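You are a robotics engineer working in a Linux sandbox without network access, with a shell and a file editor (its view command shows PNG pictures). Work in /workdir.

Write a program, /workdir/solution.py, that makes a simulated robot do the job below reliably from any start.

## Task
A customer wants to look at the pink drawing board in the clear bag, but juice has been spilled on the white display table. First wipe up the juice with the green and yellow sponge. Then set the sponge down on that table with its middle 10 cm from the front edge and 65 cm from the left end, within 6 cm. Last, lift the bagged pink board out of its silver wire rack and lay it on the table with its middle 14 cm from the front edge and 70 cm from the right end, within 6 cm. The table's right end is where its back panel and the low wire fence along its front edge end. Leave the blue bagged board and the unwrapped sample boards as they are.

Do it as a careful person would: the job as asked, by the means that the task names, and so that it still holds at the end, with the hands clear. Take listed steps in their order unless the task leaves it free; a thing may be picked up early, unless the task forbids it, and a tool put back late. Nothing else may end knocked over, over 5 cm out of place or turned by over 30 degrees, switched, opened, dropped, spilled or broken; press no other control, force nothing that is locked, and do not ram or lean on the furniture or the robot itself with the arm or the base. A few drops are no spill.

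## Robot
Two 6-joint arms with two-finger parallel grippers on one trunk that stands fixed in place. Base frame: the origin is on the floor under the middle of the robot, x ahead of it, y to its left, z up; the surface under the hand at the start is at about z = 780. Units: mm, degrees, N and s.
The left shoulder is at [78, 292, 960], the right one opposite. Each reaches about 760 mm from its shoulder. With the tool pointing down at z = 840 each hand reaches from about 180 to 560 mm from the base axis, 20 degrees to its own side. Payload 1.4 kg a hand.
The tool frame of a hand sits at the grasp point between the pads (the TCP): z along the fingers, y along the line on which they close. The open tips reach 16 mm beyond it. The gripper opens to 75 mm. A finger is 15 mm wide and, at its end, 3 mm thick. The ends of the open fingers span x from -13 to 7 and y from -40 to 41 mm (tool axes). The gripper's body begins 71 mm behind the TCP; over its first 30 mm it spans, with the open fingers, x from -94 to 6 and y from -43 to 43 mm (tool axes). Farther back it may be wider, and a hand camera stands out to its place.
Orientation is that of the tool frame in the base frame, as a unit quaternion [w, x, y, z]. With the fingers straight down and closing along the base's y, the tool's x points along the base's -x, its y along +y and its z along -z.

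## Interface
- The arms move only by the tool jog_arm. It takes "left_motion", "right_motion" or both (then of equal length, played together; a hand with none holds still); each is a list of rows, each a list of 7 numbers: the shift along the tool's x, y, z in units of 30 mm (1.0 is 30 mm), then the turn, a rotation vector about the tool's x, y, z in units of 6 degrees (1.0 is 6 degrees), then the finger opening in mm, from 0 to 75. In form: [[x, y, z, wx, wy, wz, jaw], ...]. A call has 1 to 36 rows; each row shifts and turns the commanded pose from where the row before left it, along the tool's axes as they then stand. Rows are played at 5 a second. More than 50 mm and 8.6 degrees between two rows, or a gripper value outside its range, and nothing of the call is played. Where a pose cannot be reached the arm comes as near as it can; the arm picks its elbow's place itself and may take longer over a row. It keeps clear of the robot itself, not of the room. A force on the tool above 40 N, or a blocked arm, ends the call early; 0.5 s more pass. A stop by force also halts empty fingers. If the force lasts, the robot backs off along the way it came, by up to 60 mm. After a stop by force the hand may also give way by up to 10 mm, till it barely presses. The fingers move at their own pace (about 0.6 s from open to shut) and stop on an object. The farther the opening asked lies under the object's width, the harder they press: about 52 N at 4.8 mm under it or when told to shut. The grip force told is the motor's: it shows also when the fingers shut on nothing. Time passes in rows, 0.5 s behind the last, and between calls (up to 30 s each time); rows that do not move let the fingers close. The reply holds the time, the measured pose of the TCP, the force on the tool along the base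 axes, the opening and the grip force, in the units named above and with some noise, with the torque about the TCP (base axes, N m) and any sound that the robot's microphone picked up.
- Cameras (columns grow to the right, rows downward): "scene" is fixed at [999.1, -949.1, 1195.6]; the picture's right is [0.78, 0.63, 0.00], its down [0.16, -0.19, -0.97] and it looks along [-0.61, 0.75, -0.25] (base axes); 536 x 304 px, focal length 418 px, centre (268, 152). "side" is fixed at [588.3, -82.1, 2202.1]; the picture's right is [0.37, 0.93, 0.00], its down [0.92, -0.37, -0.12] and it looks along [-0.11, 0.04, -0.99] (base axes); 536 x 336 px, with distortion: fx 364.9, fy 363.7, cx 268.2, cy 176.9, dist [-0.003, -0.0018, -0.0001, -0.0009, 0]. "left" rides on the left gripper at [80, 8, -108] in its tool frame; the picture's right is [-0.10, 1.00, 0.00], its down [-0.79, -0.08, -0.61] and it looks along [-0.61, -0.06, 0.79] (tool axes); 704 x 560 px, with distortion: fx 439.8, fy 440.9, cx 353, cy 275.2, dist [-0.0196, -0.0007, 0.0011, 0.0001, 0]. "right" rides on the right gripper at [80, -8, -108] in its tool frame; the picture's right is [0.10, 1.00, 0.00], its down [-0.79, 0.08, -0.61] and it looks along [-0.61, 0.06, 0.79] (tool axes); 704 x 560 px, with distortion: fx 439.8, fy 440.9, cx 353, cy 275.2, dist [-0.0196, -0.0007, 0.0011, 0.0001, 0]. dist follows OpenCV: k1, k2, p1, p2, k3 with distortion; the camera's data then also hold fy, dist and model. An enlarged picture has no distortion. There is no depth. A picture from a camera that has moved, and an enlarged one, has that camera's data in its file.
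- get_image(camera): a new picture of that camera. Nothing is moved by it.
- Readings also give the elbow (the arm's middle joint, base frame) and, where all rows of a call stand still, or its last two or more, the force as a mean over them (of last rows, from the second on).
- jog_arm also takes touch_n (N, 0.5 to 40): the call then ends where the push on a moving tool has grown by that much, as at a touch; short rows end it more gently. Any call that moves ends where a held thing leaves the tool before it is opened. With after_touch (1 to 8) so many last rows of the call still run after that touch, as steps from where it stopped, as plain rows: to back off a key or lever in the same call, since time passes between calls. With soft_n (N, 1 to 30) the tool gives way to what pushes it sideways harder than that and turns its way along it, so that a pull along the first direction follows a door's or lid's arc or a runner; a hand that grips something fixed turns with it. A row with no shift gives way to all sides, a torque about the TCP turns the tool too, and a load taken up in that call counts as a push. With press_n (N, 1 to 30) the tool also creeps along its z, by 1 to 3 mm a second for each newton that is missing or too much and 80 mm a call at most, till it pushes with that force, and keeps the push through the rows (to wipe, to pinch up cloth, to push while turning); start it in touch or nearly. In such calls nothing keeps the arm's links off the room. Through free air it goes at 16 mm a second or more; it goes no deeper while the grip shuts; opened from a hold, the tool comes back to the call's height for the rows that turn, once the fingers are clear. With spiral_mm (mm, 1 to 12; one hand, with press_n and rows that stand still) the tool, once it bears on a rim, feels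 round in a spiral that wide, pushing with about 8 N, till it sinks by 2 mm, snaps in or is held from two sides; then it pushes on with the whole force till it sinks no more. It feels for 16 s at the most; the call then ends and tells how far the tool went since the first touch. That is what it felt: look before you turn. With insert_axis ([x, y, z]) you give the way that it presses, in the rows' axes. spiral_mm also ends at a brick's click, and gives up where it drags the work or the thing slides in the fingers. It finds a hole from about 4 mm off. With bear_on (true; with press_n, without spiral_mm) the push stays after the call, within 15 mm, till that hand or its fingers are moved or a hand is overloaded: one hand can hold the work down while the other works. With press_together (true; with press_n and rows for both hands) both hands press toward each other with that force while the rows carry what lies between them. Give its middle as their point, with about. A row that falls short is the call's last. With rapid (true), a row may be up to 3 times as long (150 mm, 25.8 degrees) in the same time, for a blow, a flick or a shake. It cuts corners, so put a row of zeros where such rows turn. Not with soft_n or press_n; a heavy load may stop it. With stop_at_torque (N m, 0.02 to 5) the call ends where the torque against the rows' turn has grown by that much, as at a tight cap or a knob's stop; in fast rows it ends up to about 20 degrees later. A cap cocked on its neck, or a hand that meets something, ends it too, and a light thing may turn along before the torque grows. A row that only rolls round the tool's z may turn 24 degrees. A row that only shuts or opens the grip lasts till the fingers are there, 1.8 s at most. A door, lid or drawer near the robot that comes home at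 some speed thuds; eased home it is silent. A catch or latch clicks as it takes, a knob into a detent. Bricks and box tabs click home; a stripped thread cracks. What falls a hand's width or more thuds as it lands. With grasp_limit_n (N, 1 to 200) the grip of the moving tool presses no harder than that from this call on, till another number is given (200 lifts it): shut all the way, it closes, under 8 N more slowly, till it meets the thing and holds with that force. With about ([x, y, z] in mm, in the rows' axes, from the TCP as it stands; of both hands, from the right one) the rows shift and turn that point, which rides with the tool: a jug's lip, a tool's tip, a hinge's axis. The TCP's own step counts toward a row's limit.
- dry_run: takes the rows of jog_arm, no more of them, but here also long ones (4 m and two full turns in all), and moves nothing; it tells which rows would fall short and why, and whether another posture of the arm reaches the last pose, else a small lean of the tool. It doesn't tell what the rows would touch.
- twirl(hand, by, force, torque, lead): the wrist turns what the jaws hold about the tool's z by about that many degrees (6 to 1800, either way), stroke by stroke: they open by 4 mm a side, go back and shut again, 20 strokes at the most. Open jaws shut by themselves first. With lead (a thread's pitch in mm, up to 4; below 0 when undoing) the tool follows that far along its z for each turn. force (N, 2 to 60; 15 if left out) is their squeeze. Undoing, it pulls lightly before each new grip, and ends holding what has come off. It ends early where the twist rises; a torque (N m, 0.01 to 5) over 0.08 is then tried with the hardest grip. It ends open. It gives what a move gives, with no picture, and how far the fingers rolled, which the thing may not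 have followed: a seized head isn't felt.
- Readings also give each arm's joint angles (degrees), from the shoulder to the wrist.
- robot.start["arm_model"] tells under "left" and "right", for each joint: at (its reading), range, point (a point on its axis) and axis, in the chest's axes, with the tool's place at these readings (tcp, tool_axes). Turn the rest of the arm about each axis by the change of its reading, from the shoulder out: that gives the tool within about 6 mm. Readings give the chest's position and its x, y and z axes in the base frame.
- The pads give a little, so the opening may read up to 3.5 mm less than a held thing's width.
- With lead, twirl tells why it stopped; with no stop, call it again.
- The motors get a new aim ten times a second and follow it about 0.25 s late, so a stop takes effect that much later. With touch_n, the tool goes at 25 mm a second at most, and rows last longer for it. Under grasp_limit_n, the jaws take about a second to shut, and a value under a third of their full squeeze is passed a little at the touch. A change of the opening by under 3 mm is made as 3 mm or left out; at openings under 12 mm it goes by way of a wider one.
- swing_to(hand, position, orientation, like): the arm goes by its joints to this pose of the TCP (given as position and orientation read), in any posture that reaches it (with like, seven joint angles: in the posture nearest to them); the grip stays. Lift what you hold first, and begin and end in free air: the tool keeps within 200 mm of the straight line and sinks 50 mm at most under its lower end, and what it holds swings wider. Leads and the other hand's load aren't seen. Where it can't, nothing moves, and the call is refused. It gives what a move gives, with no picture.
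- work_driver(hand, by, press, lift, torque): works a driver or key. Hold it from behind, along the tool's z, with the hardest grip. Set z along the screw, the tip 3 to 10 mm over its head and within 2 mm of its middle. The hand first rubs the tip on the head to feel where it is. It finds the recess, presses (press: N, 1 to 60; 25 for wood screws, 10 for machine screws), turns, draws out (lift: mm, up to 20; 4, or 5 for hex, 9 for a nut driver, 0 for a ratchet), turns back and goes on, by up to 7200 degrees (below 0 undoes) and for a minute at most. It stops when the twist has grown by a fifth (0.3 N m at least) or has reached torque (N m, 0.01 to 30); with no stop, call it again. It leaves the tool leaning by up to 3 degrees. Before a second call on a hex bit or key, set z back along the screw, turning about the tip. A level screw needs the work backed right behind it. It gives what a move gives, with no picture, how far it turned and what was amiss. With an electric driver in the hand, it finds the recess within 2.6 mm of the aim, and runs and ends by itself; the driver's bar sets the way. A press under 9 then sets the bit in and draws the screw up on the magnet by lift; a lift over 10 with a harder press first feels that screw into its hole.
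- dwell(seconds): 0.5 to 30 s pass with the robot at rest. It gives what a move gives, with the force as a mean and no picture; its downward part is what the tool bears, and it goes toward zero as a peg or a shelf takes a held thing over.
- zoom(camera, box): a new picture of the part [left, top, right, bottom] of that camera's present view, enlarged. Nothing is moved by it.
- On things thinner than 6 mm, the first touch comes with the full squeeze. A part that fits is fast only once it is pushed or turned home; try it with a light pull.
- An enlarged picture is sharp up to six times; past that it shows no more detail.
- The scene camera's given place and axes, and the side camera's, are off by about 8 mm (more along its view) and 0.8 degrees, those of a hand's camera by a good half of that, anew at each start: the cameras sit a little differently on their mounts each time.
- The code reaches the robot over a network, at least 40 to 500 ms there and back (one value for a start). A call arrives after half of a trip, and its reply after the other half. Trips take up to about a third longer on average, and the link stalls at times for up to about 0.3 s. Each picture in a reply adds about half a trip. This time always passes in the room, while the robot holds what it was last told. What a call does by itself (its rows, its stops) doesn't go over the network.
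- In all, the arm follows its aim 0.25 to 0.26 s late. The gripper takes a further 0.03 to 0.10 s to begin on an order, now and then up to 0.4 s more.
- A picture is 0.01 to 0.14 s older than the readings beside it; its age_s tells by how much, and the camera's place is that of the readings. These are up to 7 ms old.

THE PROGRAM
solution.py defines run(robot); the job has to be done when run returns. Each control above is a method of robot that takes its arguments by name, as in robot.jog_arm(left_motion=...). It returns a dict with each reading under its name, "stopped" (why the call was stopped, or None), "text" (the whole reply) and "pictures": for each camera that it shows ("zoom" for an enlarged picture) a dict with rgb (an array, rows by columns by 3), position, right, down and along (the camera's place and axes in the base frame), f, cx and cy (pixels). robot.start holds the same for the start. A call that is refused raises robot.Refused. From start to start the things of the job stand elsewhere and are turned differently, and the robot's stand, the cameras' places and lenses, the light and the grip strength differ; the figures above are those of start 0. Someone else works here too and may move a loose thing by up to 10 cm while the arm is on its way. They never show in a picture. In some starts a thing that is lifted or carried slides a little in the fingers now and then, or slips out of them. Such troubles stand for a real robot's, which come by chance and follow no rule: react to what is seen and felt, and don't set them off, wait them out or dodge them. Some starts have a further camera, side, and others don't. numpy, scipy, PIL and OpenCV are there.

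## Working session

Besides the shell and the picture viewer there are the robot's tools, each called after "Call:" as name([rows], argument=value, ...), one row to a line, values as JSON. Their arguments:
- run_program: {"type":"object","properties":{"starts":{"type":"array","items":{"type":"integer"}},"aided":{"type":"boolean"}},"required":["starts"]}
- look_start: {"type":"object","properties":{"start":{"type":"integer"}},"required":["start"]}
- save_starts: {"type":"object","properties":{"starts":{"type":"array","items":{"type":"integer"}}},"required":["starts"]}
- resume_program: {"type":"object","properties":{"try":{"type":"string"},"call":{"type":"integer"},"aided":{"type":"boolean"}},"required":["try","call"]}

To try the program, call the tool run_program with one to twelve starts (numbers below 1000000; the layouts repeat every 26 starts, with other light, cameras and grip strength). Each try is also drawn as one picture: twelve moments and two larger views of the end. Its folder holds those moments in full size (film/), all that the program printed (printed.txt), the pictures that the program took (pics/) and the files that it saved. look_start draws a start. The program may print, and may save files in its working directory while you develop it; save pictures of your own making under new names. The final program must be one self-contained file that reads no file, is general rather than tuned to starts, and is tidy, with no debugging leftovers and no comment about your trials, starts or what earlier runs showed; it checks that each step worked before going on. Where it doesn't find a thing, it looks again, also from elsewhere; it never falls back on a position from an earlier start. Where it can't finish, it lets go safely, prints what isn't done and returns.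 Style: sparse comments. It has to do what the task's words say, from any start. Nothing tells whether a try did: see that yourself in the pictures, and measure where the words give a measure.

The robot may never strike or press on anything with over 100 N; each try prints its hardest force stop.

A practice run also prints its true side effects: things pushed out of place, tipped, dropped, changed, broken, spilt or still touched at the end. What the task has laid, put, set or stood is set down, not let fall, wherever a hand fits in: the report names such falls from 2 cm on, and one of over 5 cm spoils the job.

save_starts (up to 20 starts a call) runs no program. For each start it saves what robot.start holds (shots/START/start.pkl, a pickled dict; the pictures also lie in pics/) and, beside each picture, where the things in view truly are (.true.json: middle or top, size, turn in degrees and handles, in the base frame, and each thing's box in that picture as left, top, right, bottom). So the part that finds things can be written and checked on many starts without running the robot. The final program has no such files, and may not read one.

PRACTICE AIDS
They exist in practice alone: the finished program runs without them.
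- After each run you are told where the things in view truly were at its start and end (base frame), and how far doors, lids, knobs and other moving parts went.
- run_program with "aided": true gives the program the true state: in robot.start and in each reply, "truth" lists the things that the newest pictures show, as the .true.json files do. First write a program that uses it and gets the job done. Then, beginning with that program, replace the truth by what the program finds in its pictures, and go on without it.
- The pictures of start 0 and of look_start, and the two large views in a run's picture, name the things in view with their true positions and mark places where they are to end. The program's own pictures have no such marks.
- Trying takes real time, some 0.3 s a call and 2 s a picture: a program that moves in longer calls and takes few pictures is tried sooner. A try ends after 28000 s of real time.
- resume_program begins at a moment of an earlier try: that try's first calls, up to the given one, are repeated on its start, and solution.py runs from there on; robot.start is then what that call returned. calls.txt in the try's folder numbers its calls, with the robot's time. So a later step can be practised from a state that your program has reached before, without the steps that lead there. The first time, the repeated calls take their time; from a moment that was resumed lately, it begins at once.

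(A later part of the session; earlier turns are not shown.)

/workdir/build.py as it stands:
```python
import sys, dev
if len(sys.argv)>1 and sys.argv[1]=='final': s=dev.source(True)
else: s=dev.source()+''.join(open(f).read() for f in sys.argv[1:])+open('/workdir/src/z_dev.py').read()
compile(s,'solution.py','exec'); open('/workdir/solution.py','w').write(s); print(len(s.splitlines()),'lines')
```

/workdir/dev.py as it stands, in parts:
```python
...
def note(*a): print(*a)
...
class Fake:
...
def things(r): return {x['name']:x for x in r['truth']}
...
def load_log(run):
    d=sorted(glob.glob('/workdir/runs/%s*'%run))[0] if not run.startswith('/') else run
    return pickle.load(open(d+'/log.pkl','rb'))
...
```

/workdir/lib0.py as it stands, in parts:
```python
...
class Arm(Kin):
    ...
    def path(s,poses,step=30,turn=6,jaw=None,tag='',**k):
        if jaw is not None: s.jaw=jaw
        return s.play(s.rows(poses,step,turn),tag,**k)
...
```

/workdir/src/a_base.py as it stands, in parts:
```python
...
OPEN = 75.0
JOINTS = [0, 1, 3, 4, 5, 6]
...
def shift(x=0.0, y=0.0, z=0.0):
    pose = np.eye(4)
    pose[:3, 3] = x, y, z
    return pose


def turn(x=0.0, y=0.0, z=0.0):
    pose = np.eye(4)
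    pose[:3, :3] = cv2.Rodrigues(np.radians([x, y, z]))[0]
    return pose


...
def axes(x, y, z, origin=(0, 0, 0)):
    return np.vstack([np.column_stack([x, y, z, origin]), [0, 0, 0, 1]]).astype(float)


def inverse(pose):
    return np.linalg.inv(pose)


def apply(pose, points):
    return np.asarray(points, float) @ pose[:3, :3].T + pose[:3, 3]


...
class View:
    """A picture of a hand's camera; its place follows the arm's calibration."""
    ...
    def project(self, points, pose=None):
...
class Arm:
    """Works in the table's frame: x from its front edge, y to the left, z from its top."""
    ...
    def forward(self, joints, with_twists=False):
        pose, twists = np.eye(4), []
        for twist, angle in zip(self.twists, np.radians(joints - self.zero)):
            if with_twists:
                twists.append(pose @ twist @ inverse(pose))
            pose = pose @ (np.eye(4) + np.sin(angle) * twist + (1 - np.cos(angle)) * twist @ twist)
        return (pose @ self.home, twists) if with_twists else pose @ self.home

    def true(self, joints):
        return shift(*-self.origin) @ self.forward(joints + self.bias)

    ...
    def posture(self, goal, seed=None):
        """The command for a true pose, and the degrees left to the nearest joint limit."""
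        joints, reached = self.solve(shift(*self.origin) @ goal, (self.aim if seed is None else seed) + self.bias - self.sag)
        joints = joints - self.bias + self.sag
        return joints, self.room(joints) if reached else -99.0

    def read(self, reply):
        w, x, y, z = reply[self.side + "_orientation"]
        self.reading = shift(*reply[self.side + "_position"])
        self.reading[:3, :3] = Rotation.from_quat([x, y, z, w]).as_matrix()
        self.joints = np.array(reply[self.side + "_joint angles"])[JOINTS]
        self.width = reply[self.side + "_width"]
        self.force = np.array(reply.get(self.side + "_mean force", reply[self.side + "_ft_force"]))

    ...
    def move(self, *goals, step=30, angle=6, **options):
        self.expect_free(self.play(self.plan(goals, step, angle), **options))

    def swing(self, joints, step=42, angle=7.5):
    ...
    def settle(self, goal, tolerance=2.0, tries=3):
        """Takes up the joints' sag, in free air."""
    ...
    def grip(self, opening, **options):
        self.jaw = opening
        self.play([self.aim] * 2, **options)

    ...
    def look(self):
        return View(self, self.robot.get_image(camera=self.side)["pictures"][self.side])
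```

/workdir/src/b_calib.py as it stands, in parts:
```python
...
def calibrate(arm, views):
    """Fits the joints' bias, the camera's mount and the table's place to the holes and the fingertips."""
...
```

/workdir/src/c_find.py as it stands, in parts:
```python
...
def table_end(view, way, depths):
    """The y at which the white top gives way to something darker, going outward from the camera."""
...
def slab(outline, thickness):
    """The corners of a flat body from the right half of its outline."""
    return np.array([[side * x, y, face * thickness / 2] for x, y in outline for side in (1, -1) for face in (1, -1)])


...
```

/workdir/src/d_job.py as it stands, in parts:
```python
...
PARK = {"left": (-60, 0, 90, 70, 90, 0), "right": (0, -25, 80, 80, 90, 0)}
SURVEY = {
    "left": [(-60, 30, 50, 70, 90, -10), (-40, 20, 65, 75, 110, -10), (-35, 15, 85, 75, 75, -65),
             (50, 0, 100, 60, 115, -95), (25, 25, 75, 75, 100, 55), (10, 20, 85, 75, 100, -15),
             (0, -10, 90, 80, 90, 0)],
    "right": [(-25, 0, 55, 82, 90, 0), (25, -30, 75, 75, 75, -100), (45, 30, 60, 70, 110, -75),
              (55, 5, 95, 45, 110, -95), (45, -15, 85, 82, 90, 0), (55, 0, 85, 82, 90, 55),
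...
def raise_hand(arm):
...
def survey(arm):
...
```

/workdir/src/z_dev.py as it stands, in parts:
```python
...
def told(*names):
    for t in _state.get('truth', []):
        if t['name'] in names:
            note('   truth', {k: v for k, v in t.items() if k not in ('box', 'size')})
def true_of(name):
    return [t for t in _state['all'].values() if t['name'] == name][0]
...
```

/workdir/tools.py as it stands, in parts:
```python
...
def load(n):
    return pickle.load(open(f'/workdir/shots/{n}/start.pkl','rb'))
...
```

View /workdir/runs/011_start0/film.png

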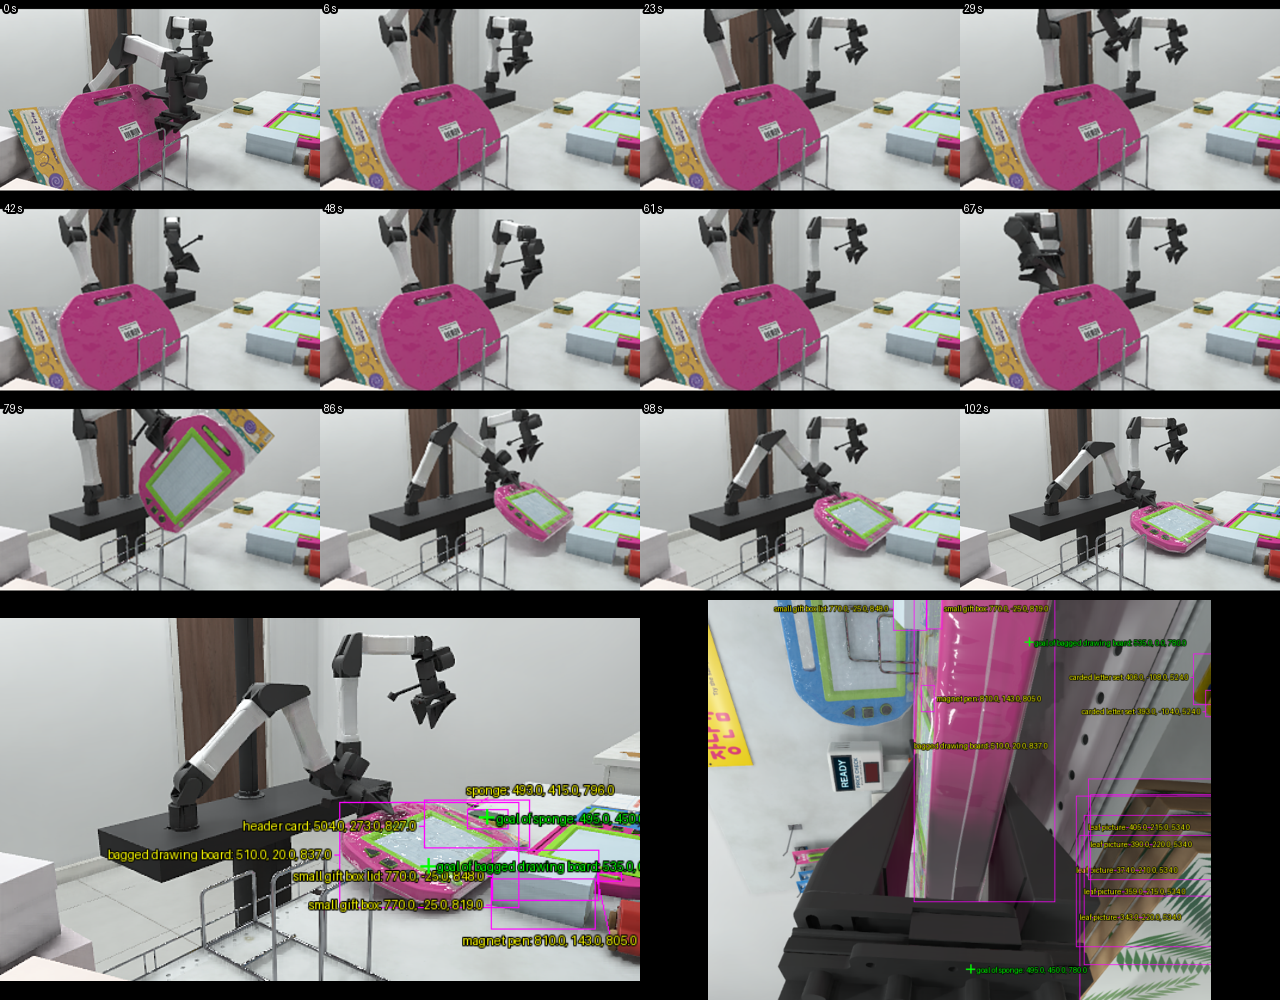

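View /workdir/view/a.png

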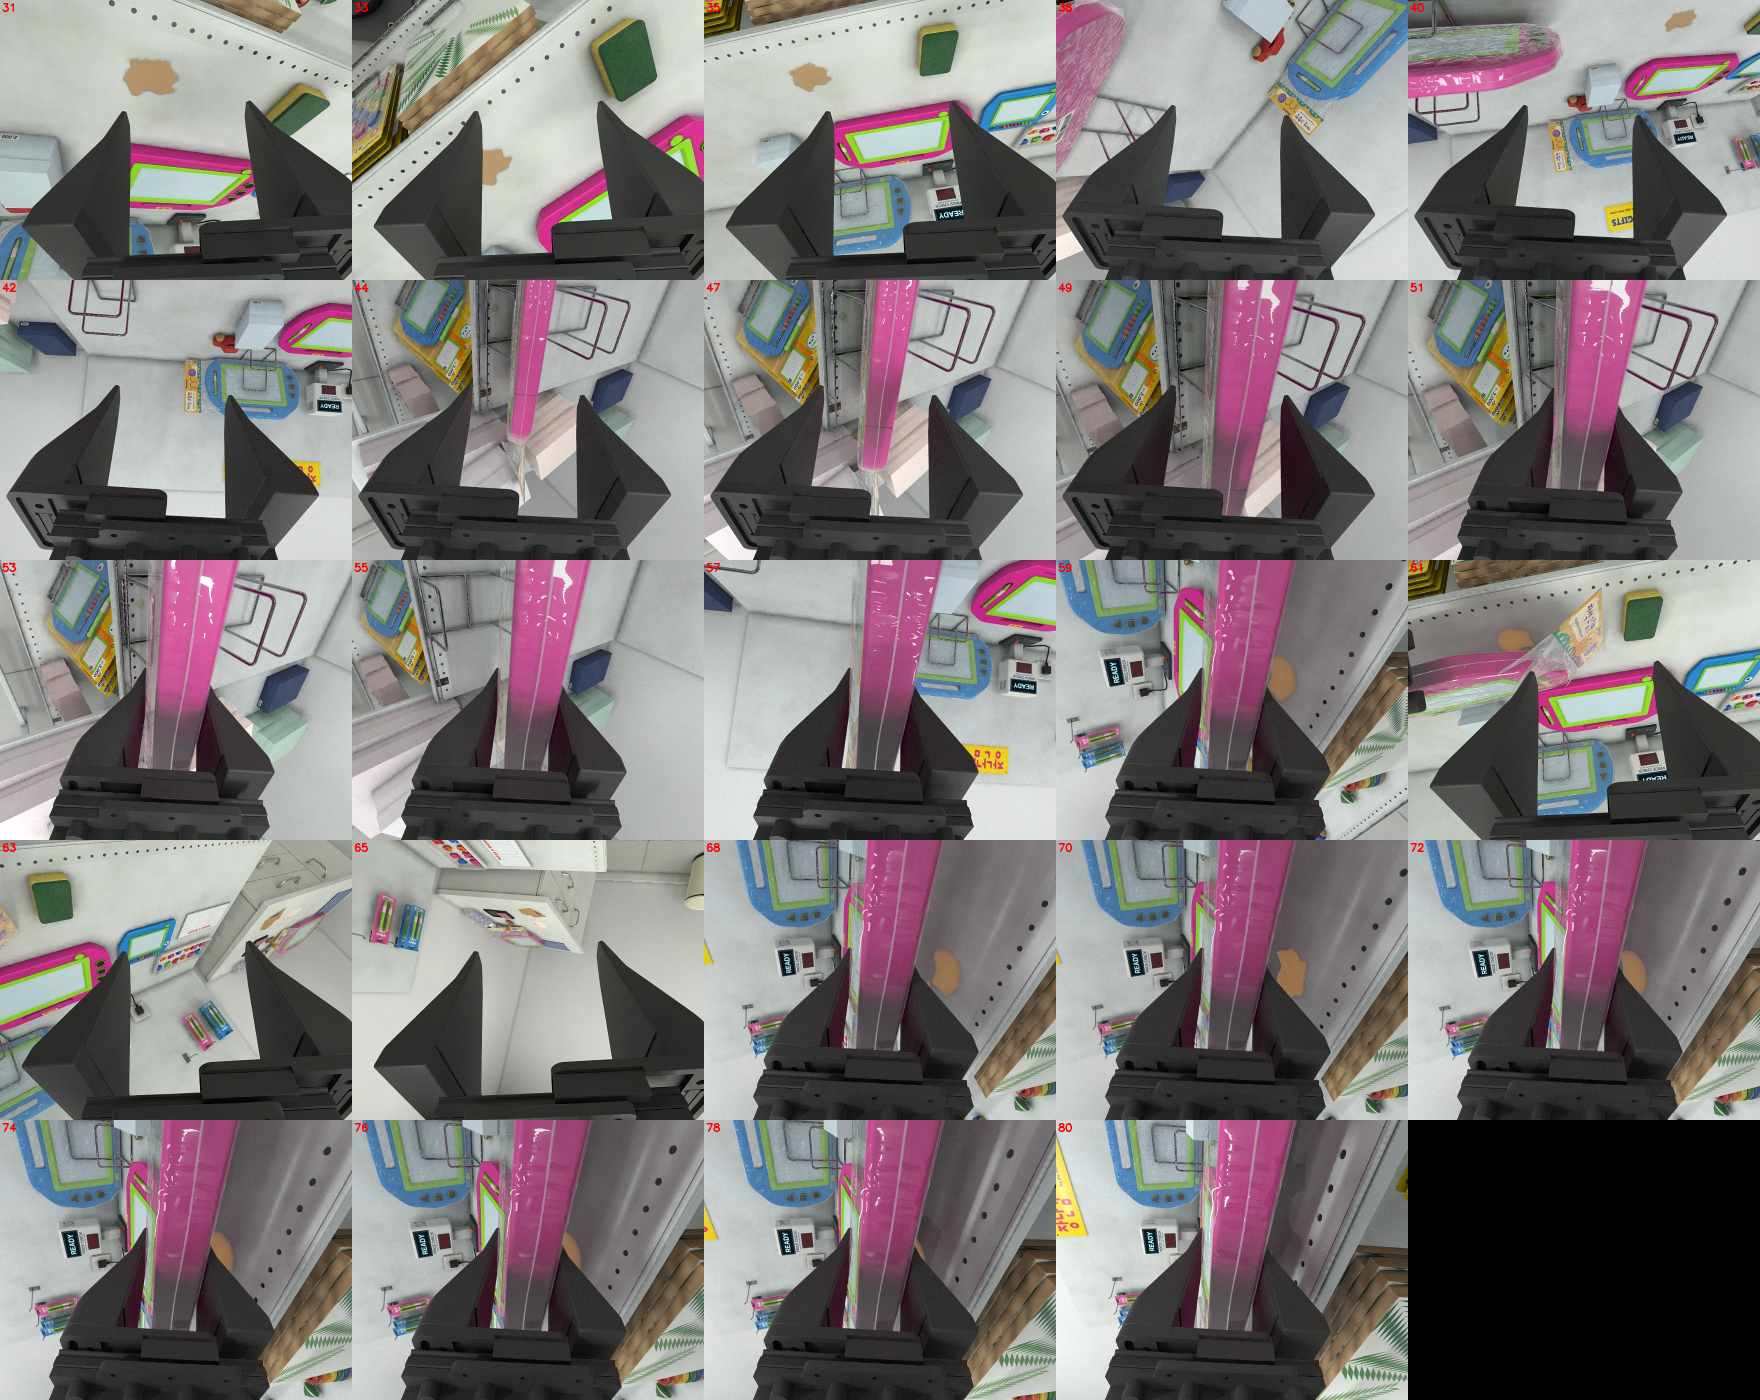

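```bash
cd /workdir && cat > plan2.py <<'E'
import sys; sys.path.insert(0,'/workdir')
from dev import *
st=pickle.load(open('/workdir/shots/0/start.pkl','rb')); R=Arm(Fake(st),'right'); Lf=Arm(Fake(st),'left')
FACE_UP=axes([0,-1,0],[-1,0,0],[0,0,-1])
def hold(b,u=0,v=118): return shift(u,v,0)@turn(z=-b)@axes([1,0,0],[0,0,1],[0,-1,0])
def lay(cx,cy,phi,th): return shift(cx,cy,0)@turn(z=phi)@shift(145)@turn(y=th)@shift(-145,0,18)@FACE_UP
def racked(lean,head=0): return turn(z=head)@turn(y=-lean)@axes([0,1,0],[0,0,1],[1,0,0])
OUT=[(115,145),(190,95),(215,50),(225,-10),(218,-75),(200,-115),(165,-145)]
pts=np.vstack([slab(OUT,36),[[u,v,18*s] for u in(-110,-55,0,55,110) for v in(-145,145) for s in(1,-1)]])
hdr=np.array([[-218-104*np.cos(a),v,-104*np.sin(a)] for a in np.radians([-30,0,45,90]) for v in(-135,0,135)])
boxes={'table':([0,-700,-50],[800,1100,0]),'gift':([293,-85,0],[455,35,80]),'sample':([285,100,0],[560,560,36]),'hoop1':([20,-523,0],[26,-408,100]),'hoop2':([165,-523,0],[171,-408,170]),'hoop3':([257,-523,0],[263,-408,145]),'fence':([3,-700,0],[12,-190,45]),'stack':([-100,-1000,0],[330,-700,200])}
H=hold(0,-8)
def clear(B,dx,dy):
    out={}
    for nm,P in(('b',pts),('h',hdr)):
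        P=apply(B,P)
        for k,(lo,hi) in boxes.items(): out[nm+k]=np.linalg.norm(np.maximum(np.maximum(lo-P,P-hi),0),axis=1).min()
        P=P+[395+dx,dy,780]; out[nm+'chest']=np.linalg.norm(np.maximum(np.maximum([-140,-380,880]-P,P-[140,380,1000]),0),axis=1).min()
    return out
def torques(q):
    pose,tw=R.forward(q,True); c=apply(pose@inverse(H),[-8,0,0])
    return np.array([(t[:3]@np.r_[c,1])@[0,0,-5.5] for t in tw])/1000
K=np.array([0,0.4,0.8,4.3,4.3,4.3])
def sagged(q):
    p=np.array(q,float)
    for _ in range(3): p=q+K*torques(p)
    return p
def links(arm,q):
    """points on the arm, base frame"""
    m=st['arm_model'][arm.side]; P=np.array(m['point'])[JOINTS]+st['chest position']; T=np.eye(4); out=[]
    for p,tw,a in zip(P,arm.twists,np.radians(q-arm.zero)):
        out.append(apply(T,p)); T=T@(np.eye(4)+np.sin(a)*tw+(1-np.cos(a))*tw@tw)
    tool=T@arm.home; out.append(apply(tool,[0,0,-100]))
    seg=np.vstack([np.linspace(a,b,6) for a,b in zip(out,out[1:])])
    return np.vstack([seg,apply(tool,[[0,-40,16],[0,40,16],[-94,43,-80],[-94,-43,-80],[90,0,-108]])])
STANDS=[(0,-50),(0,0),(0,50),(50,-50),(50,0),(50,50)]
if __name__=='__main__':
    print(R.limits.T); print(np.array(st['arm_model']['right']['point']).round())
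    for cmd,got in [((20,-5,75,55,105,10),(19.8,-4.2,77,61.2,103.5,10.3)),((62.9,26.4,94.8,15,144.5,-51.1),(63,27.2,95.7,18.4,138.6,-49.8))]:
        print(np.array(got)-cmd, torques(np.array(got))*10, sagged(np.array(cmd))-cmd)
E
python plan2.py; grep text runs/010_start0/dbg.txt | head -3; head -c 2500 runs/010_start0/dbg.txt | tail -c 1500
```

```text
[[-148.  -88.    2.  -88.    2. -118.]
 [ 173.  118.  175.   88.  178.  118.]]
[[  60. -300.  -41.]
 [  80. -300.    0.]
 [  80. -300.    0.]
 [ 287. -300.  163.]
 [ 540. -300.  159.]
 [ 580. -300.   85.]
 [ 541. -300.   49.]]
[-0.2  0.8  2.   6.2 -1.5  0.3] [ 0.  23.1 24.2 12.3 -2.2  0.1] [ 0.   0.9  2.   5.4 -1.   0. ]
[ 0.1  0.8  0.9  3.4 -5.9  1.3] [  0.   26.7  20.    6.9 -10.1   2.1] [ 0.   1.1  1.6  2.9 -4.4  0.9]
 3.0 degrees; no clear posture reaches the last pose from here; it does with the tool turned by [0.0, 11.0, -11.0] degrees about the base axes)
[8] 0 0 140 0 0 50 every row is in reach
[9] 0 0 140 0 50 -50 right hand would fall short: row 20, 21 (row 20: joint 4 at its end (1 is at the shoulder); short by 4.0 mm and 1.0 degrees; no clear posture reaches the last pose from here; it does with the tool turned by [0.0, 0.0, -15.0] degrees about the base axes)
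[10] 10 0 140 0 0 -50 right hand would fall short: row 18, 19, 20, 21 (row 18: joint 4 at its end (1 is at the shoulder); short by 7.0 mm and 2.0 degrees; no clear posture reaches the last pose from here; it does with the tool turned by [-2.0, 10.0, -11.0] degrees about the base axes)
[11] 10 0 140 0 0 50 every row is in reach
[12] 10 0 140 0 50 -50 right hand would fall short: row 19, 20, 21 (row 19: joint 4 at its end (1 is at the shoulder); short by 7.0 mm and 2.0 degrees; no clear posture reaches the last pose from here; it does with the tool turned by [-2.0, 10.0, -11.0] degrees about the base axes)
[13] 20 0 140 0 0 -50 right hand would fall short: row 17, 18, 19, 20, 21 (row 17: joint 4 at its end (1 is at the shoulder); short by 10.0 mm and 2.0 degrees; no clear posture reaches the last pose from here; it does with the tool turned by [-7.0, 20.0, -21.0] degrees about the base axes)
[14] 20 0 140 0 0 50 right hand would fall short: row 20, 21 (row 20: joint 4 at its end (1 is at the shoulder); short by 4.0 mm and 1.0 
```

```bash
cd /workdir && sed -i 's/^K=.*/K=np.array([0,0.37,0.7,5.1,5.8,5.8])/' plan2.py && cat >> dev.py <<'E'
def replay(run):
    """arms (calibrated on the first 2 surveys) and all hand views of a run, by call number"""
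    import io, contextlib
    L=load_log(run); st=L[0][1]; arms={s:Arm(Fake(st),s) for s in('left','right')}; V={}; T={}
    for e in L[1:]:
        if len(e)<4 or not isinstance(e[2],dict): continue
        name,k,r,n=e
        if 'left_position' in r:
            for a in arms.values(): a.read(r)
        if name=='get_image' and k['camera'] in arms:
            V[n]=View(arms[k['camera']],r['pictures'][k['camera']])
            if 'truth' in r: T[n]=things(r)
    with contextlib.redirect_stdout(io.StringIO()):
        for s,a in arms.items(): calibrate(a,[v for v in V.values() if v.arm is a][:len(SURVEY[s])])
    return arms,V,T
E
cat > /tmp/s1.py <<'E'
import sys; sys.path.insert(0,'/workdir')
from plan2 import *
arms,V,T=replay('011')
rng=np.random.default_rng(0)
# carry path search
def path_clear(mids,lift=190,ret=False):
    worst={}; swept=[]
    for dx,dy in [(0,-50),(0,50),(50,-50),(50,50)]:
        R.origin=np.array([395+dx,dy,780.]); g=shift(23,-422,128)@racked(38)@H
        q3,r3=R.posture(shift(*(g[:3,3]+[30,30,lift]))@racked(45)@hold(0,0,0),np.array([-20,0,100,40,90,85.]))
        q5,r5=R.posture(shift(z=90)@lay(95,25,0,25)@H,np.array([45,30,100,-30,90,-90.]))
        Q=[q3]+[np.array(m,float) for m in mids]+[q5]
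        for a,b in zip(Q,Q[1:]):
            for q in np.linspace(a,b,12):
                for f in (sagged(q),):
                    B=R.true(f)@inverse(H)
                    swept.append(np.vstack([apply(B,np.vstack([pts,hdr]))+R.origin,links(R,f)]))
                    for k,v in clear(B,dx,dy).items(): worst[k]=min(worst.get(k,999),v)
    return (np.vstack(swept) if ret else {k:int(v) for k,v in worst.items() if v<100})
if __name__=='__main__':
  for lift,mids in [(190,[(20,-5,75,55,105,10)]),(220,[(20,-10,68,52,105,10)]),(220,[(15,-10,70,48,100,15)]),(220,[(0,-10,72,55,90,55),(35,0,72,42,115,-10)]),(220,[(5,-10,72,52,90,55),(40,0,70,42,115,-15)])]:
    print(lift,mids,path_clear(mids,lift))
E
python /tmp/s1.py
```

```text
190 [(20, -5, 75, 55, 105, 10)] {'btable': 8, 'bgift': 29, 'bsample': 51, 'bhoop1': 90, 'bhoop2': 8, 'bhoop3': 70, 'bfence': 3, 'bstack': 88, 'htable': 0, 'hsample': 64, 'hhoop1': 89, 'hhoop2': 32, 'hhoop3': 81, 'hfence': 73, 'hstack': 0}
220 [(20, -10, 68, 52, 105, 10)] {'btable': 20, 'bgift': 35, 'bsample': 56, 'bhoop2': 42, 'bfence': 63, 'bstack': 98, 'htable': 0, 'hsample': 75, 'hhoop2': 82, 'hstack': 9}
220 [(15, -10, 70, 48, 100, 15)] {'btable': 20, 'bgift': 30, 'bsample': 53, 'bhoop2': 43, 'bfence': 51, 'bstack': 98, 'htable': 0, 'hsample': 71, 'hhoop2': 83, 'hstack': 9}
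220 [(0, -10, 72, 55, 90, 55), (35, 0, 72, 42, 115, -10)] {'btable': 20, 'bgift': 39, 'bsample': 59, 'bhoop2': 42, 'bfence': 67, 'bstack': 98, 'htable': 0, 'hsample': 78, 'hhoop2': 64, 'hstack': 9}
220 [(5, -10, 72, 52, 90, 55), (40, 0, 70, 42, 115, -15)] {'btable': 20, 'bgift': 44, 'bsample': 59, 'bhoop2': 42, 'bfence': 80, 'bstack': 98, 'htable': 0, 'hsample': 79, 'hhoop2': 56, 'hstack': 9}
```

```bash
cd /workdir && sed -i 's/shift(z=90)@lay(95,25,0,25)/shift(z=130)@lay(85,25,0,20)/' /tmp/s1.py && cat > /tmp/s2.py <<'E'
import sys; sys.path.insert(0,'/workdir'); sys.path.insert(0,'/tmp')
from s1 import *
from scipy.spatial import cKDTree
import copy
for lift,mids in [(230,[(20,-10,68,52,105,10)]),(230,[(20,-12,70,50,105,10)]),(240,[(20,-15,70,50,105,10)])]: print(lift,mids,path_clear(mids,lift))
S=cKDTree(path_clear([(20,-12,70,50,105,10)],230,True))
ring=np.array(OUT+[(-u,v) for u,v in OUT[::-1]]+[OUT[0]],float)
ring=np.vstack([np.linspace(a,b,int(np.linalg.norm(a-b)/15)+1,endpoint=False) for a,b in zip(ring,ring[1:])]); ring=np.c_[ring,np.full(len(ring),-18)]
def seen(v,B):
    P=apply(B,ring); px=v.project(P); ok=(px>8).all(1)&(px<v.size-8).all(1)
    ok[ok]&=~v.arm.hidden[px[ok,1].astype(int),px[ok,0].astype(int)]
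    return ok.mean()
def search(side,score,n=6000):
    v=copy.copy([x for x in V.values() if x.arm.side==side][0]); a=v.arm; a.bias[:]=0; a.mount[:]=0
    lo,hi=a.limits.T+[[5],[-5]]; pop=[]
    def f(q):
        v.joints=q; return score(v,q)
    for _ in range(n):
        q=np.round(rng.uniform([-70,-50,20,0,30,-110],[90,50,120,82,150,110])/5)*5; pop.append((f(q),tuple(q)))
    pop=sorted(pop,reverse=True)[:12]; out=[]
    for s,q in pop:
        q=np.array(q)
        for _ in range(400):
            p=np.clip(q+np.round(rng.normal(size=6)*1.2)*5,[-140,-60,10,-80,10,-110],[160,60,130,80,170,110]); t=f(p)
            if t>s: s,q=t,p
        v.joints=q; a.origin=np.array([395,0,780.]); out.append((round(s,2),q,v.pose[:3,3],a.true(q)[:3,3]))
    for o in sorted(out,key=lambda o:-o[0]): print(o)
def left_score(v,q):
    a=v.arm; P=links(Lf,q)
    if P[-17:,2].min()<1000: return -2
    d=S.query(P)[0].min()
    if d<90: return d/90-1
    s=[]
    for dx,dy in[(0,-50),(50,50)]:
        a.origin=np.array([395+dx,dy,780.])
        for B in (lay(95,25,0,0),shift(z=90)@lay(80,25,0,26)):
            ray=B[:3,3]-v.pose[:3,3]; s.append(seen(v,B)+0.5*ray@B[:3,2]/np.linalg.norm(ray))
    return np.mean(s)
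def right_score(v,q):
    a=v.arm; P=links(R,q)
    if P[-17:,2].min()<1130: return -2
    s=[]
    for dx,dy in[(0,-50),(50,50),(0,50)]:
        a.origin=np.array([395+dx,dy,780.]); B=shift(23,-422,128)@racked(38)
        ray=B[:3,3]-v.pose[:3,3]; s.append(seen(v,B)+0.5*abs(ray@B[:3,2])/np.linalg.norm(ray))
    return np.mean(s)
if __name__=='__main__':
    print('left'); search('left',left_score); print('right'); search('right',right_score)
E
python /tmp/s2.py
```

```text
230 [(20, -10, 68, 52, 105, 10)] {'btable': 60, 'bgift': 52, 'bsample': 81, 'bhoop2': 50, 'bfence': 73, 'htable': 27, 'hsample': 94, 'hhoop2': 89, 'hstack': 13}
230 [(20, -12, 70, 50, 105, 10)] {'btable': 60, 'bgift': 53, 'bsample': 82, 'bhoop2': 52, 'bfence': 75, 'htable': 27, 'hsample': 95, 'hhoop2': 92, 'hstack': 13}
240 [(20, -15, 70, 50, 105, 10)] {'btable': 60, 'bgift': 56, 'bsample': 84, 'bhoop2': 64, 'bfence': 84, 'htable': 27, 'hsample': 97, 'hstack': 12}
left
(np.float64(1.3), array([  45.,  -10.,   60.,   80.,  115., -110.]), array([-92.8, 237.6, 631.4]), array([-52.6, 169.7, 521.9]))
(np.float64(1.29), array([  20.,  -10.,   65.,   80.,  100., -110.]), array([-54.4, 327.4, 586.4]), array([-16.1, 257.8, 477.4]))
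(np.float64(1.29), array([  55.,   -5.,   55.,   80.,  125., -105.]), array([-106.9,  199.5,  642.3]), array([-58.8, 132.2, 535.9]))
(np.float64(1.28), array([  45.,  -30.,   75.,   80.,  115., -110.]), array([-166.1,  310.9,  620.3]), array([-119.4,  236.6,  517.9]))
(np.float64(1.27), array([ -5., -10.,  70.,  80.,  40., 110.]), array([-129.4,  196.6,  621.7]), array([-58.9, 169.4, 510. ]))
(np.float64(1.26), array([  35.,  -30.,   90.,   65.,  110., -110.]), array([-121.6,  304.7,  572.7]), array([-70.6, 231.5, 471.6]))
(np.float64(1.26), array([  35.,  -30.,   90.,   65.,  110., -110.]), array([-121.6,  304.7,  572.7]), array([-70.6, 231.5, 471.6]))
(np.float64(1.26), array([  40.,  -25.,   85.,   70.,  115., -105.]), array([-116.9,  287.6,  575. ]), array([-68.8, 218.4, 469.7]))
(np.float64(1.25), array([  10.,  -25.,   80.,   75.,   90., -110.]), array([-110.8,  375.6,  562.5]), array([-63.5, 294. , 466.2]))
(np.float64(1.24), array([  20.,  -35.,  100.,   60.,  100., -110.]), array([-119.6,  351.1,  531.4]), array([-64.3, 275.4, 434.4]))
(np.float64(1.24), array([  45.,  -35.,  100.,   60.,  125., -105.]), array([-150.1,  297.8,  555.9]), array([-84.6, 233.5, 457.1]))
(np.float64(1.16), array([ 10., -30.,  95.,  80.,  95., -75.]), array([-181.1,  400.8,  453.6]), array([-117.7,  319.2,  366.9]))
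right
(np.float64(1.12), array([-35., -15.,  80.,  80.,  60., 110.]), array([ -83.5, -314.1,  559.3]), array([ -42.6, -360. ,  440. ]))
(np.float64(1.11), array([-35., -25.,  85.,  80.,  60., 110.]), array([-128.6, -282.5,  566. ]), array([ -79.4, -334.2,  452.3]))
(np.float64(1.1), array([  25.,  -25.,   90.,   80.,  130., -110.]), array([-125.7, -340.5,  568.5]), array([ -79.3, -333.8,  442.7]))
(np.float64(1.08), array([  35.,  -10.,   85.,   80.,  135., -110.]), array([ -55.5, -253.4,  550.8]), array([ -23.6, -261.3,  420.6]))
(np.float64(1.07), array([-15., -60.,  90.,  75., 120., -75.]), array([-449.8, -409.4,  514.6]), array([-318.8, -428.7,  492.3]))
(np.float64(1.05), array([-65., -60.,  75.,  80.,  75., -95.]), array([-445.6, -308.2,  569.3]), array([-316.7, -338.1,  546.6]))
(np.float64(1.05), array([ -5., -60.,  95.,  80., 125., -60.]), array([-433.4, -417.4,  473. ]), array([-302.2, -430.1,  447.6]))
(np.float64(1.02), array([-15., -40.,  70.,  80., 120., -80.]), array([-393.9, -425.8,  590.5]), array([-267.1, -443.3,  550.1]))
(np.float64(1.01), array([-15., -30.,  55.,  80., 115., -90.]), array([-359.3, -436. ,  644.9]), array([-232. , -441.8,  602.7]))
(np.float64(0.95), array([  -5.,   15.,   55.,   80.,  120., -105.]), array([  18.1, -463. ,  538.1]), array([  59.1, -455.1,  410.5]))
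(np.float64(0.93), array([ 20., -60., 100.,  80.,  95.,  65.]), array([-374.3, -204.5,  415.1]), array([-245.9, -240.9,  400.7]))
(np.float64(0.69), array([  0.,  30.,  35.,  80., 130., -75.]), array([  17.3, -431.6,  519.6]), array([ 104.1, -439.6,  417.4]))
```

```bash
cd /workdir && cat > exp/e8.py <<'E'

FACE_UP=axes([0,-1,0],[-1,0,0],[0,0,-1])
def hold(b,u=0,v=118): return shift(u,v,0)@turn(z=-b)@axes([1,0,0],[0,0,1],[0,-1,0])
def lay(cx,cy,phi,th): return shift(cx,cy,0)@turn(z=phi)@shift(145)@turn(y=th)@shift(-145,0,18)@FACE_UP
def racked(lean,head=0): return turn(z=head)@turn(y=-lean)@axes([0,1,0],[0,0,1],[1,0,0])
def level(x,y,z,pitch): return shift(x,y,z)@turn(y=pitch)@FACE_UP@hold(0,0,0)
def run(robot):
    left, right = Arm(robot, 'left'), Arm(robot, 'right')
    raise_hand(right)
    left.swing(PARK['left'])
    rv = survey(right)
    end = table_end(rv[0], -1, (400, 740)); cy = end + 725
    right.swing(PARK['right'])
    lv = survey(left)
    left.swing((45,-10,60,80,115,-110)); left.look()
    front = 395 if right.origin[0] < 420 else 445
    for q in [(35,-10,85,80,135,-110),(-15,-50,85,75,120,-75),(-35,-15,80,80,60,110)]:
        right.swing(q); right.look()
    t = true_of('bagged drawing board')
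    B = shift(*(np.array(t['centre']) - [front, 0, 780])) @ racked(t['tilt'] - 90, t['yaw'] + 90)
    H = hold(0, -8); g = B @ H
    q, room = right.posture(g @ shift(z=-130), np.array([-20,0,100,40,90,85.])); note(q, room)
    right.swing(q); right.look()
    right.move(g @ shift(z=-70)); right.settle(g @ shift(z=-70)); right.look()
    right.move(g, step=12)
    right.grip(0); right.look(); told('bagged drawing board')
    right.sag = np.zeros(6)
    right.move(shift(10,0,60) @ g, step=12)
    right.move(shift(*(g[:3,3]+[30,30,230]))@racked(45)@hold(0,0,0), step=20); right.look(); told('bagged drawing board')
    right.swing((20,-12,70,50,105,10), step=25, angle=5); left.look(); told('bagged drawing board')
    q, room = right.posture(shift(z=130)@lay(85,cy,0,20)@H, np.array([45,30,100,-30,90,-90.])); note(q, room)
    right.swing(q, step=25, angle=5); left.look(); told('bagged drawing board','header card')
    right.move(shift(z=30)@lay(95,cy,0,20)@H, step=15); left.look(); told('bagged drawing board')
    right.move(lay(95,cy,0,16)@H, step=8); left.look(); told('bagged drawing board')
    right.grip(0, grasp_limit_n=6); left.look(); told('bagged drawing board')
    y = cy + 8
    for x,z,p in [(-15,65,18),(-21,42,22),(-27,20,26)]:
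        right.move(level(x,y,z,p), step=8); left.look(); told('bagged drawing board')
    right.grip(OPEN); right.look(); told('bagged drawing board')
    right.move(level(-56,y,36,47), step=8, angle=4); left.look(); told('bagged drawing board')
    right.move(level(-70,y,70,55), step=15); right.grip(0); left.look(); told('bagged drawing board')
    right.move(level(-75,y,30,55), step=15); right.settle(level(-75,y,30,55)); right.look()
    right.move(level(-27,y,30,55), step=6); left.look(); told('bagged drawing board','header card')
    right.move(level(-50,y,40,55), level(-50,y,150,55)); left.look(); told('bagged drawing board')
E
python build.py exp/e8.py
```

```text
615 lines
```

Call:
run_program(starts=[0,1,4], aided=true)

```text
start 0: the program ran to its end; ended at 67 s after 42 calls; force stops 0; side effects: sponge was laid on the spill, not wiped over it; picture: runs/012_start0/film.png
truly, at the start (base frame, mm): sponge middle [493.0, 415.0, 796.0]; display table front top [535.0, 400.0, 780.0], turned -90.0 degrees; bagged drawing board middle [418.0, -422.0, 908.0], turned -90.0 degrees; three-hoop board rack middle [583.0, -466.0, 864.0], turned -90.0 degrees; header card middle [421.0, -674.0, 922.0], turned to 14.2 degrees (shut 0.0, open 90.0); small gift box lid middle [770.0, -25.0, 848.0], turned -86.0 degrees; small gift box middle [770.0, -25.0, 819.0], turned -86.0 degrees; carded letter set middle [406.0, -108.0, 524.0], turned -90.0 degrees; carded letter set middle [393.0, -104.0, 524.0], turned -90.0 degrees; carded letter set middle [381.0, -100.0, 524.0], turned -90.0 degrees; carded letter set middle [368.0, -108.0, 524.0], turned -90.0 degrees; carded blue doodle pad middle [480.0, -528.0, 527.0], turned -126.0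 degrees; carded letter set middle [356.0, -104.0, 524.0], turned -90.0 degrees; carded blue doodle pad middle [411.0, -514.0, 527.0], turned -126.0 degrees; carded letter set middle [343.0, -100.0, 524.0], turned -90.0 degrees
truly, at the end (base frame, mm): sponge middle [493.0, 415.0, 796.0]; display table front top [535.0, 400.0, 780.0], turned -90.0 degrees; bagged drawing board middle [418.0, -422.0, 908.0], turned -90.0 degrees
truly, parts that move: header card turns from 0 (shut) to 90 (open) degrees: 14.2 at the start, 14.2 to 14.2 on the way, 14.2 at the end; eraser slider slides from 0 (shut) to 250 (open) mm: 0 at the start, 0 to 0 on the way, 0 at the end
Traceback (most recent call last):
  File "solution.py", line 610, in run
    _run(Recorder(robot))
    ~~~~^^^^^^^^^^^^^^^^^
  File "solution.py", line 550, in run
    right.swing(q); right.look()
    ~~~~~~~~~~~^^^
  File "solution.py", line 233, in swing
    self.expect_free(self.play(postures + [way[-1]]))
    ~~~~~~~~~~~~~~~~^^^^^^^^^^^^^^^^^^^^^^^^^^^^^^^^^
  File "solution.py", line 250, in expect_free
    raise Trouble("the %s arm was stopped: %s" % (self.side, stopped))
<run_path>.Trouble: the right arm was stopped: out of reach

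start 1: the program ran to its end; ended at 138 s after 85 calls; force stops 0; side effects: sponge was laid on the spill, not wiped over it; picture: runs/012_start1/film.png
truly, at the start (base frame, mm): sponge middle [478.0, 265.0, 796.0]; display table front top [585.0, 400.0, 780.0], turned -90.0 degrees; bagged drawing board middle [468.0, -422.0, 908.0], turned -90.0 degrees
truly, at the end (base frame, mm): sponge middle [479.0, 264.0, 797.0]; display table front top [585.0, 400.0, 780.0], turned -90.0 degrees; bagged drawing board middle [564.0, 28.0, 813.0], turned 93.0 degrees; header card middle [543.0, 280.0, 819.0], turned to 11.2 degrees (shut 0.0, open 90.0); leaf picture middle [424.0, 210.0, 534.0], turned -90.0 degrees; leaf picture middle [409.0, 215.0, 534.0], turned -90.0 degrees; leaf picture middle [393.0, 220.0, 534.0], turned -90.0 degrees; leaf picture middle [455.0, 215.0, 534.0], turned -90.0 degrees; carded letter set middle [393.0, -100.0, 524.0], turned -90.0 degrees; carded letter set middle [431.0, -100.0, 524.0], turned -90.0 degrees; carded letter set middle [406.0, -104.0, 524.0], turned -90.0 degrees; carded letter set middle [418.0, -108.0, 524.0], turned -90.0 degrees; small gift box lid middle [820.0, -25.0, 848.0], turned -86.0 degrees; small gift box middle [820.0, -25.0, 819.0], turned -86.0 degrees
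truly, parts that move: header card turns from 0 (shut) to 90 (open) degrees: 14.2 at the start, -43.1 to 18.7 on the way, 11.2 at the end; eraser slider slides from 0 (shut) to 250 (open) mm: 0 at the start, 0 to 0 on the way, 0 at the end

start 4: the program ran to its end; ended at 86 s after 51 calls; force stops 0; side effects: board front is still touched; sponge was laid on the spill, not wiped over it; picture: runs/012_start4/film.png
truly, at the start (base frame, mm): sponge middle [472.0, 240.0, 796.0]; display table front top [535.0, 350.0, 780.0], turned -90.0 degrees; bagged drawing board middle [418.0, -472.0, 908.0], turned -90.0 degrees
truly, at the end (base frame, mm): sponge middle [472.0, 240.0, 796.0]; display table front top [535.0, 350.0, 780.0], turned -90.0 degrees; bagged drawing board middle [403.0, -472.0, 940.0], turned -91.0 degrees; header card middle [402.0, -724.0, 950.0], turned to 11.4 degrees (shut 0.0, open 90.0); three-hoop board rack middle [575.0, -515.0, 864.0], turned -90.0 degrees; tall gift box lid middle [315.0, -865.0, 962.0], turned -72.0 degrees; tall gift box middle [315.0, -865.0, 931.0], turned -72.0 degrees; large shallow gift box lid middle [289.0, -868.0, 863.0], turned -87.0 degrees; large shallow gift box middle [289.0, -868.0, 852.0], turned -87.0 degrees; large deep gift box lid middle [286.0, -861.0, 800.0], turned -90.0 degrees
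truly, parts that move: header card turns from 0 (shut) to 90 (open) degrees: 14.2 at the start, 11.4 to 15.2 on the way, 11.4 at the end; eraser slider slides from 0 (shut) to 250 (open) mm: 0 at the start, 0 to 0 on the way, 0 at the end; doodle pad slider slides from 0 (shut) to 126 (open) mm: 0 at the start, 0 to 0 on the way, 0 at the end
^^^^^^^^^^^^^^^^^
  File "solution.py", line 561, in run
    right.move(shift(*(g[:3,3]+[30,30,230]))@racked(45)@hold(0,0,0), step=20); right.look(); told('bagged drawing board')
    ~~~~~~~~~~^^^^^^^^^^^^^^^^^^^^^^^^^^^^^^^^^^^^^^^^^^^^^^^^^^^^^^^^^^^^^^^
  File "solution.py", line 223, in move
    self.expect_free(self.play(self.plan(goals, step, angle), **options))
                               ~~~~~~~~~^^^^^^^^^^^^^^^^^^^^
  File "solution.py", line 217, in plan
    raise Trouble("a pose is out of the %s arm's reach" % self.side)
<run_path>.Trouble: a pose is out of the right arm's reach
```

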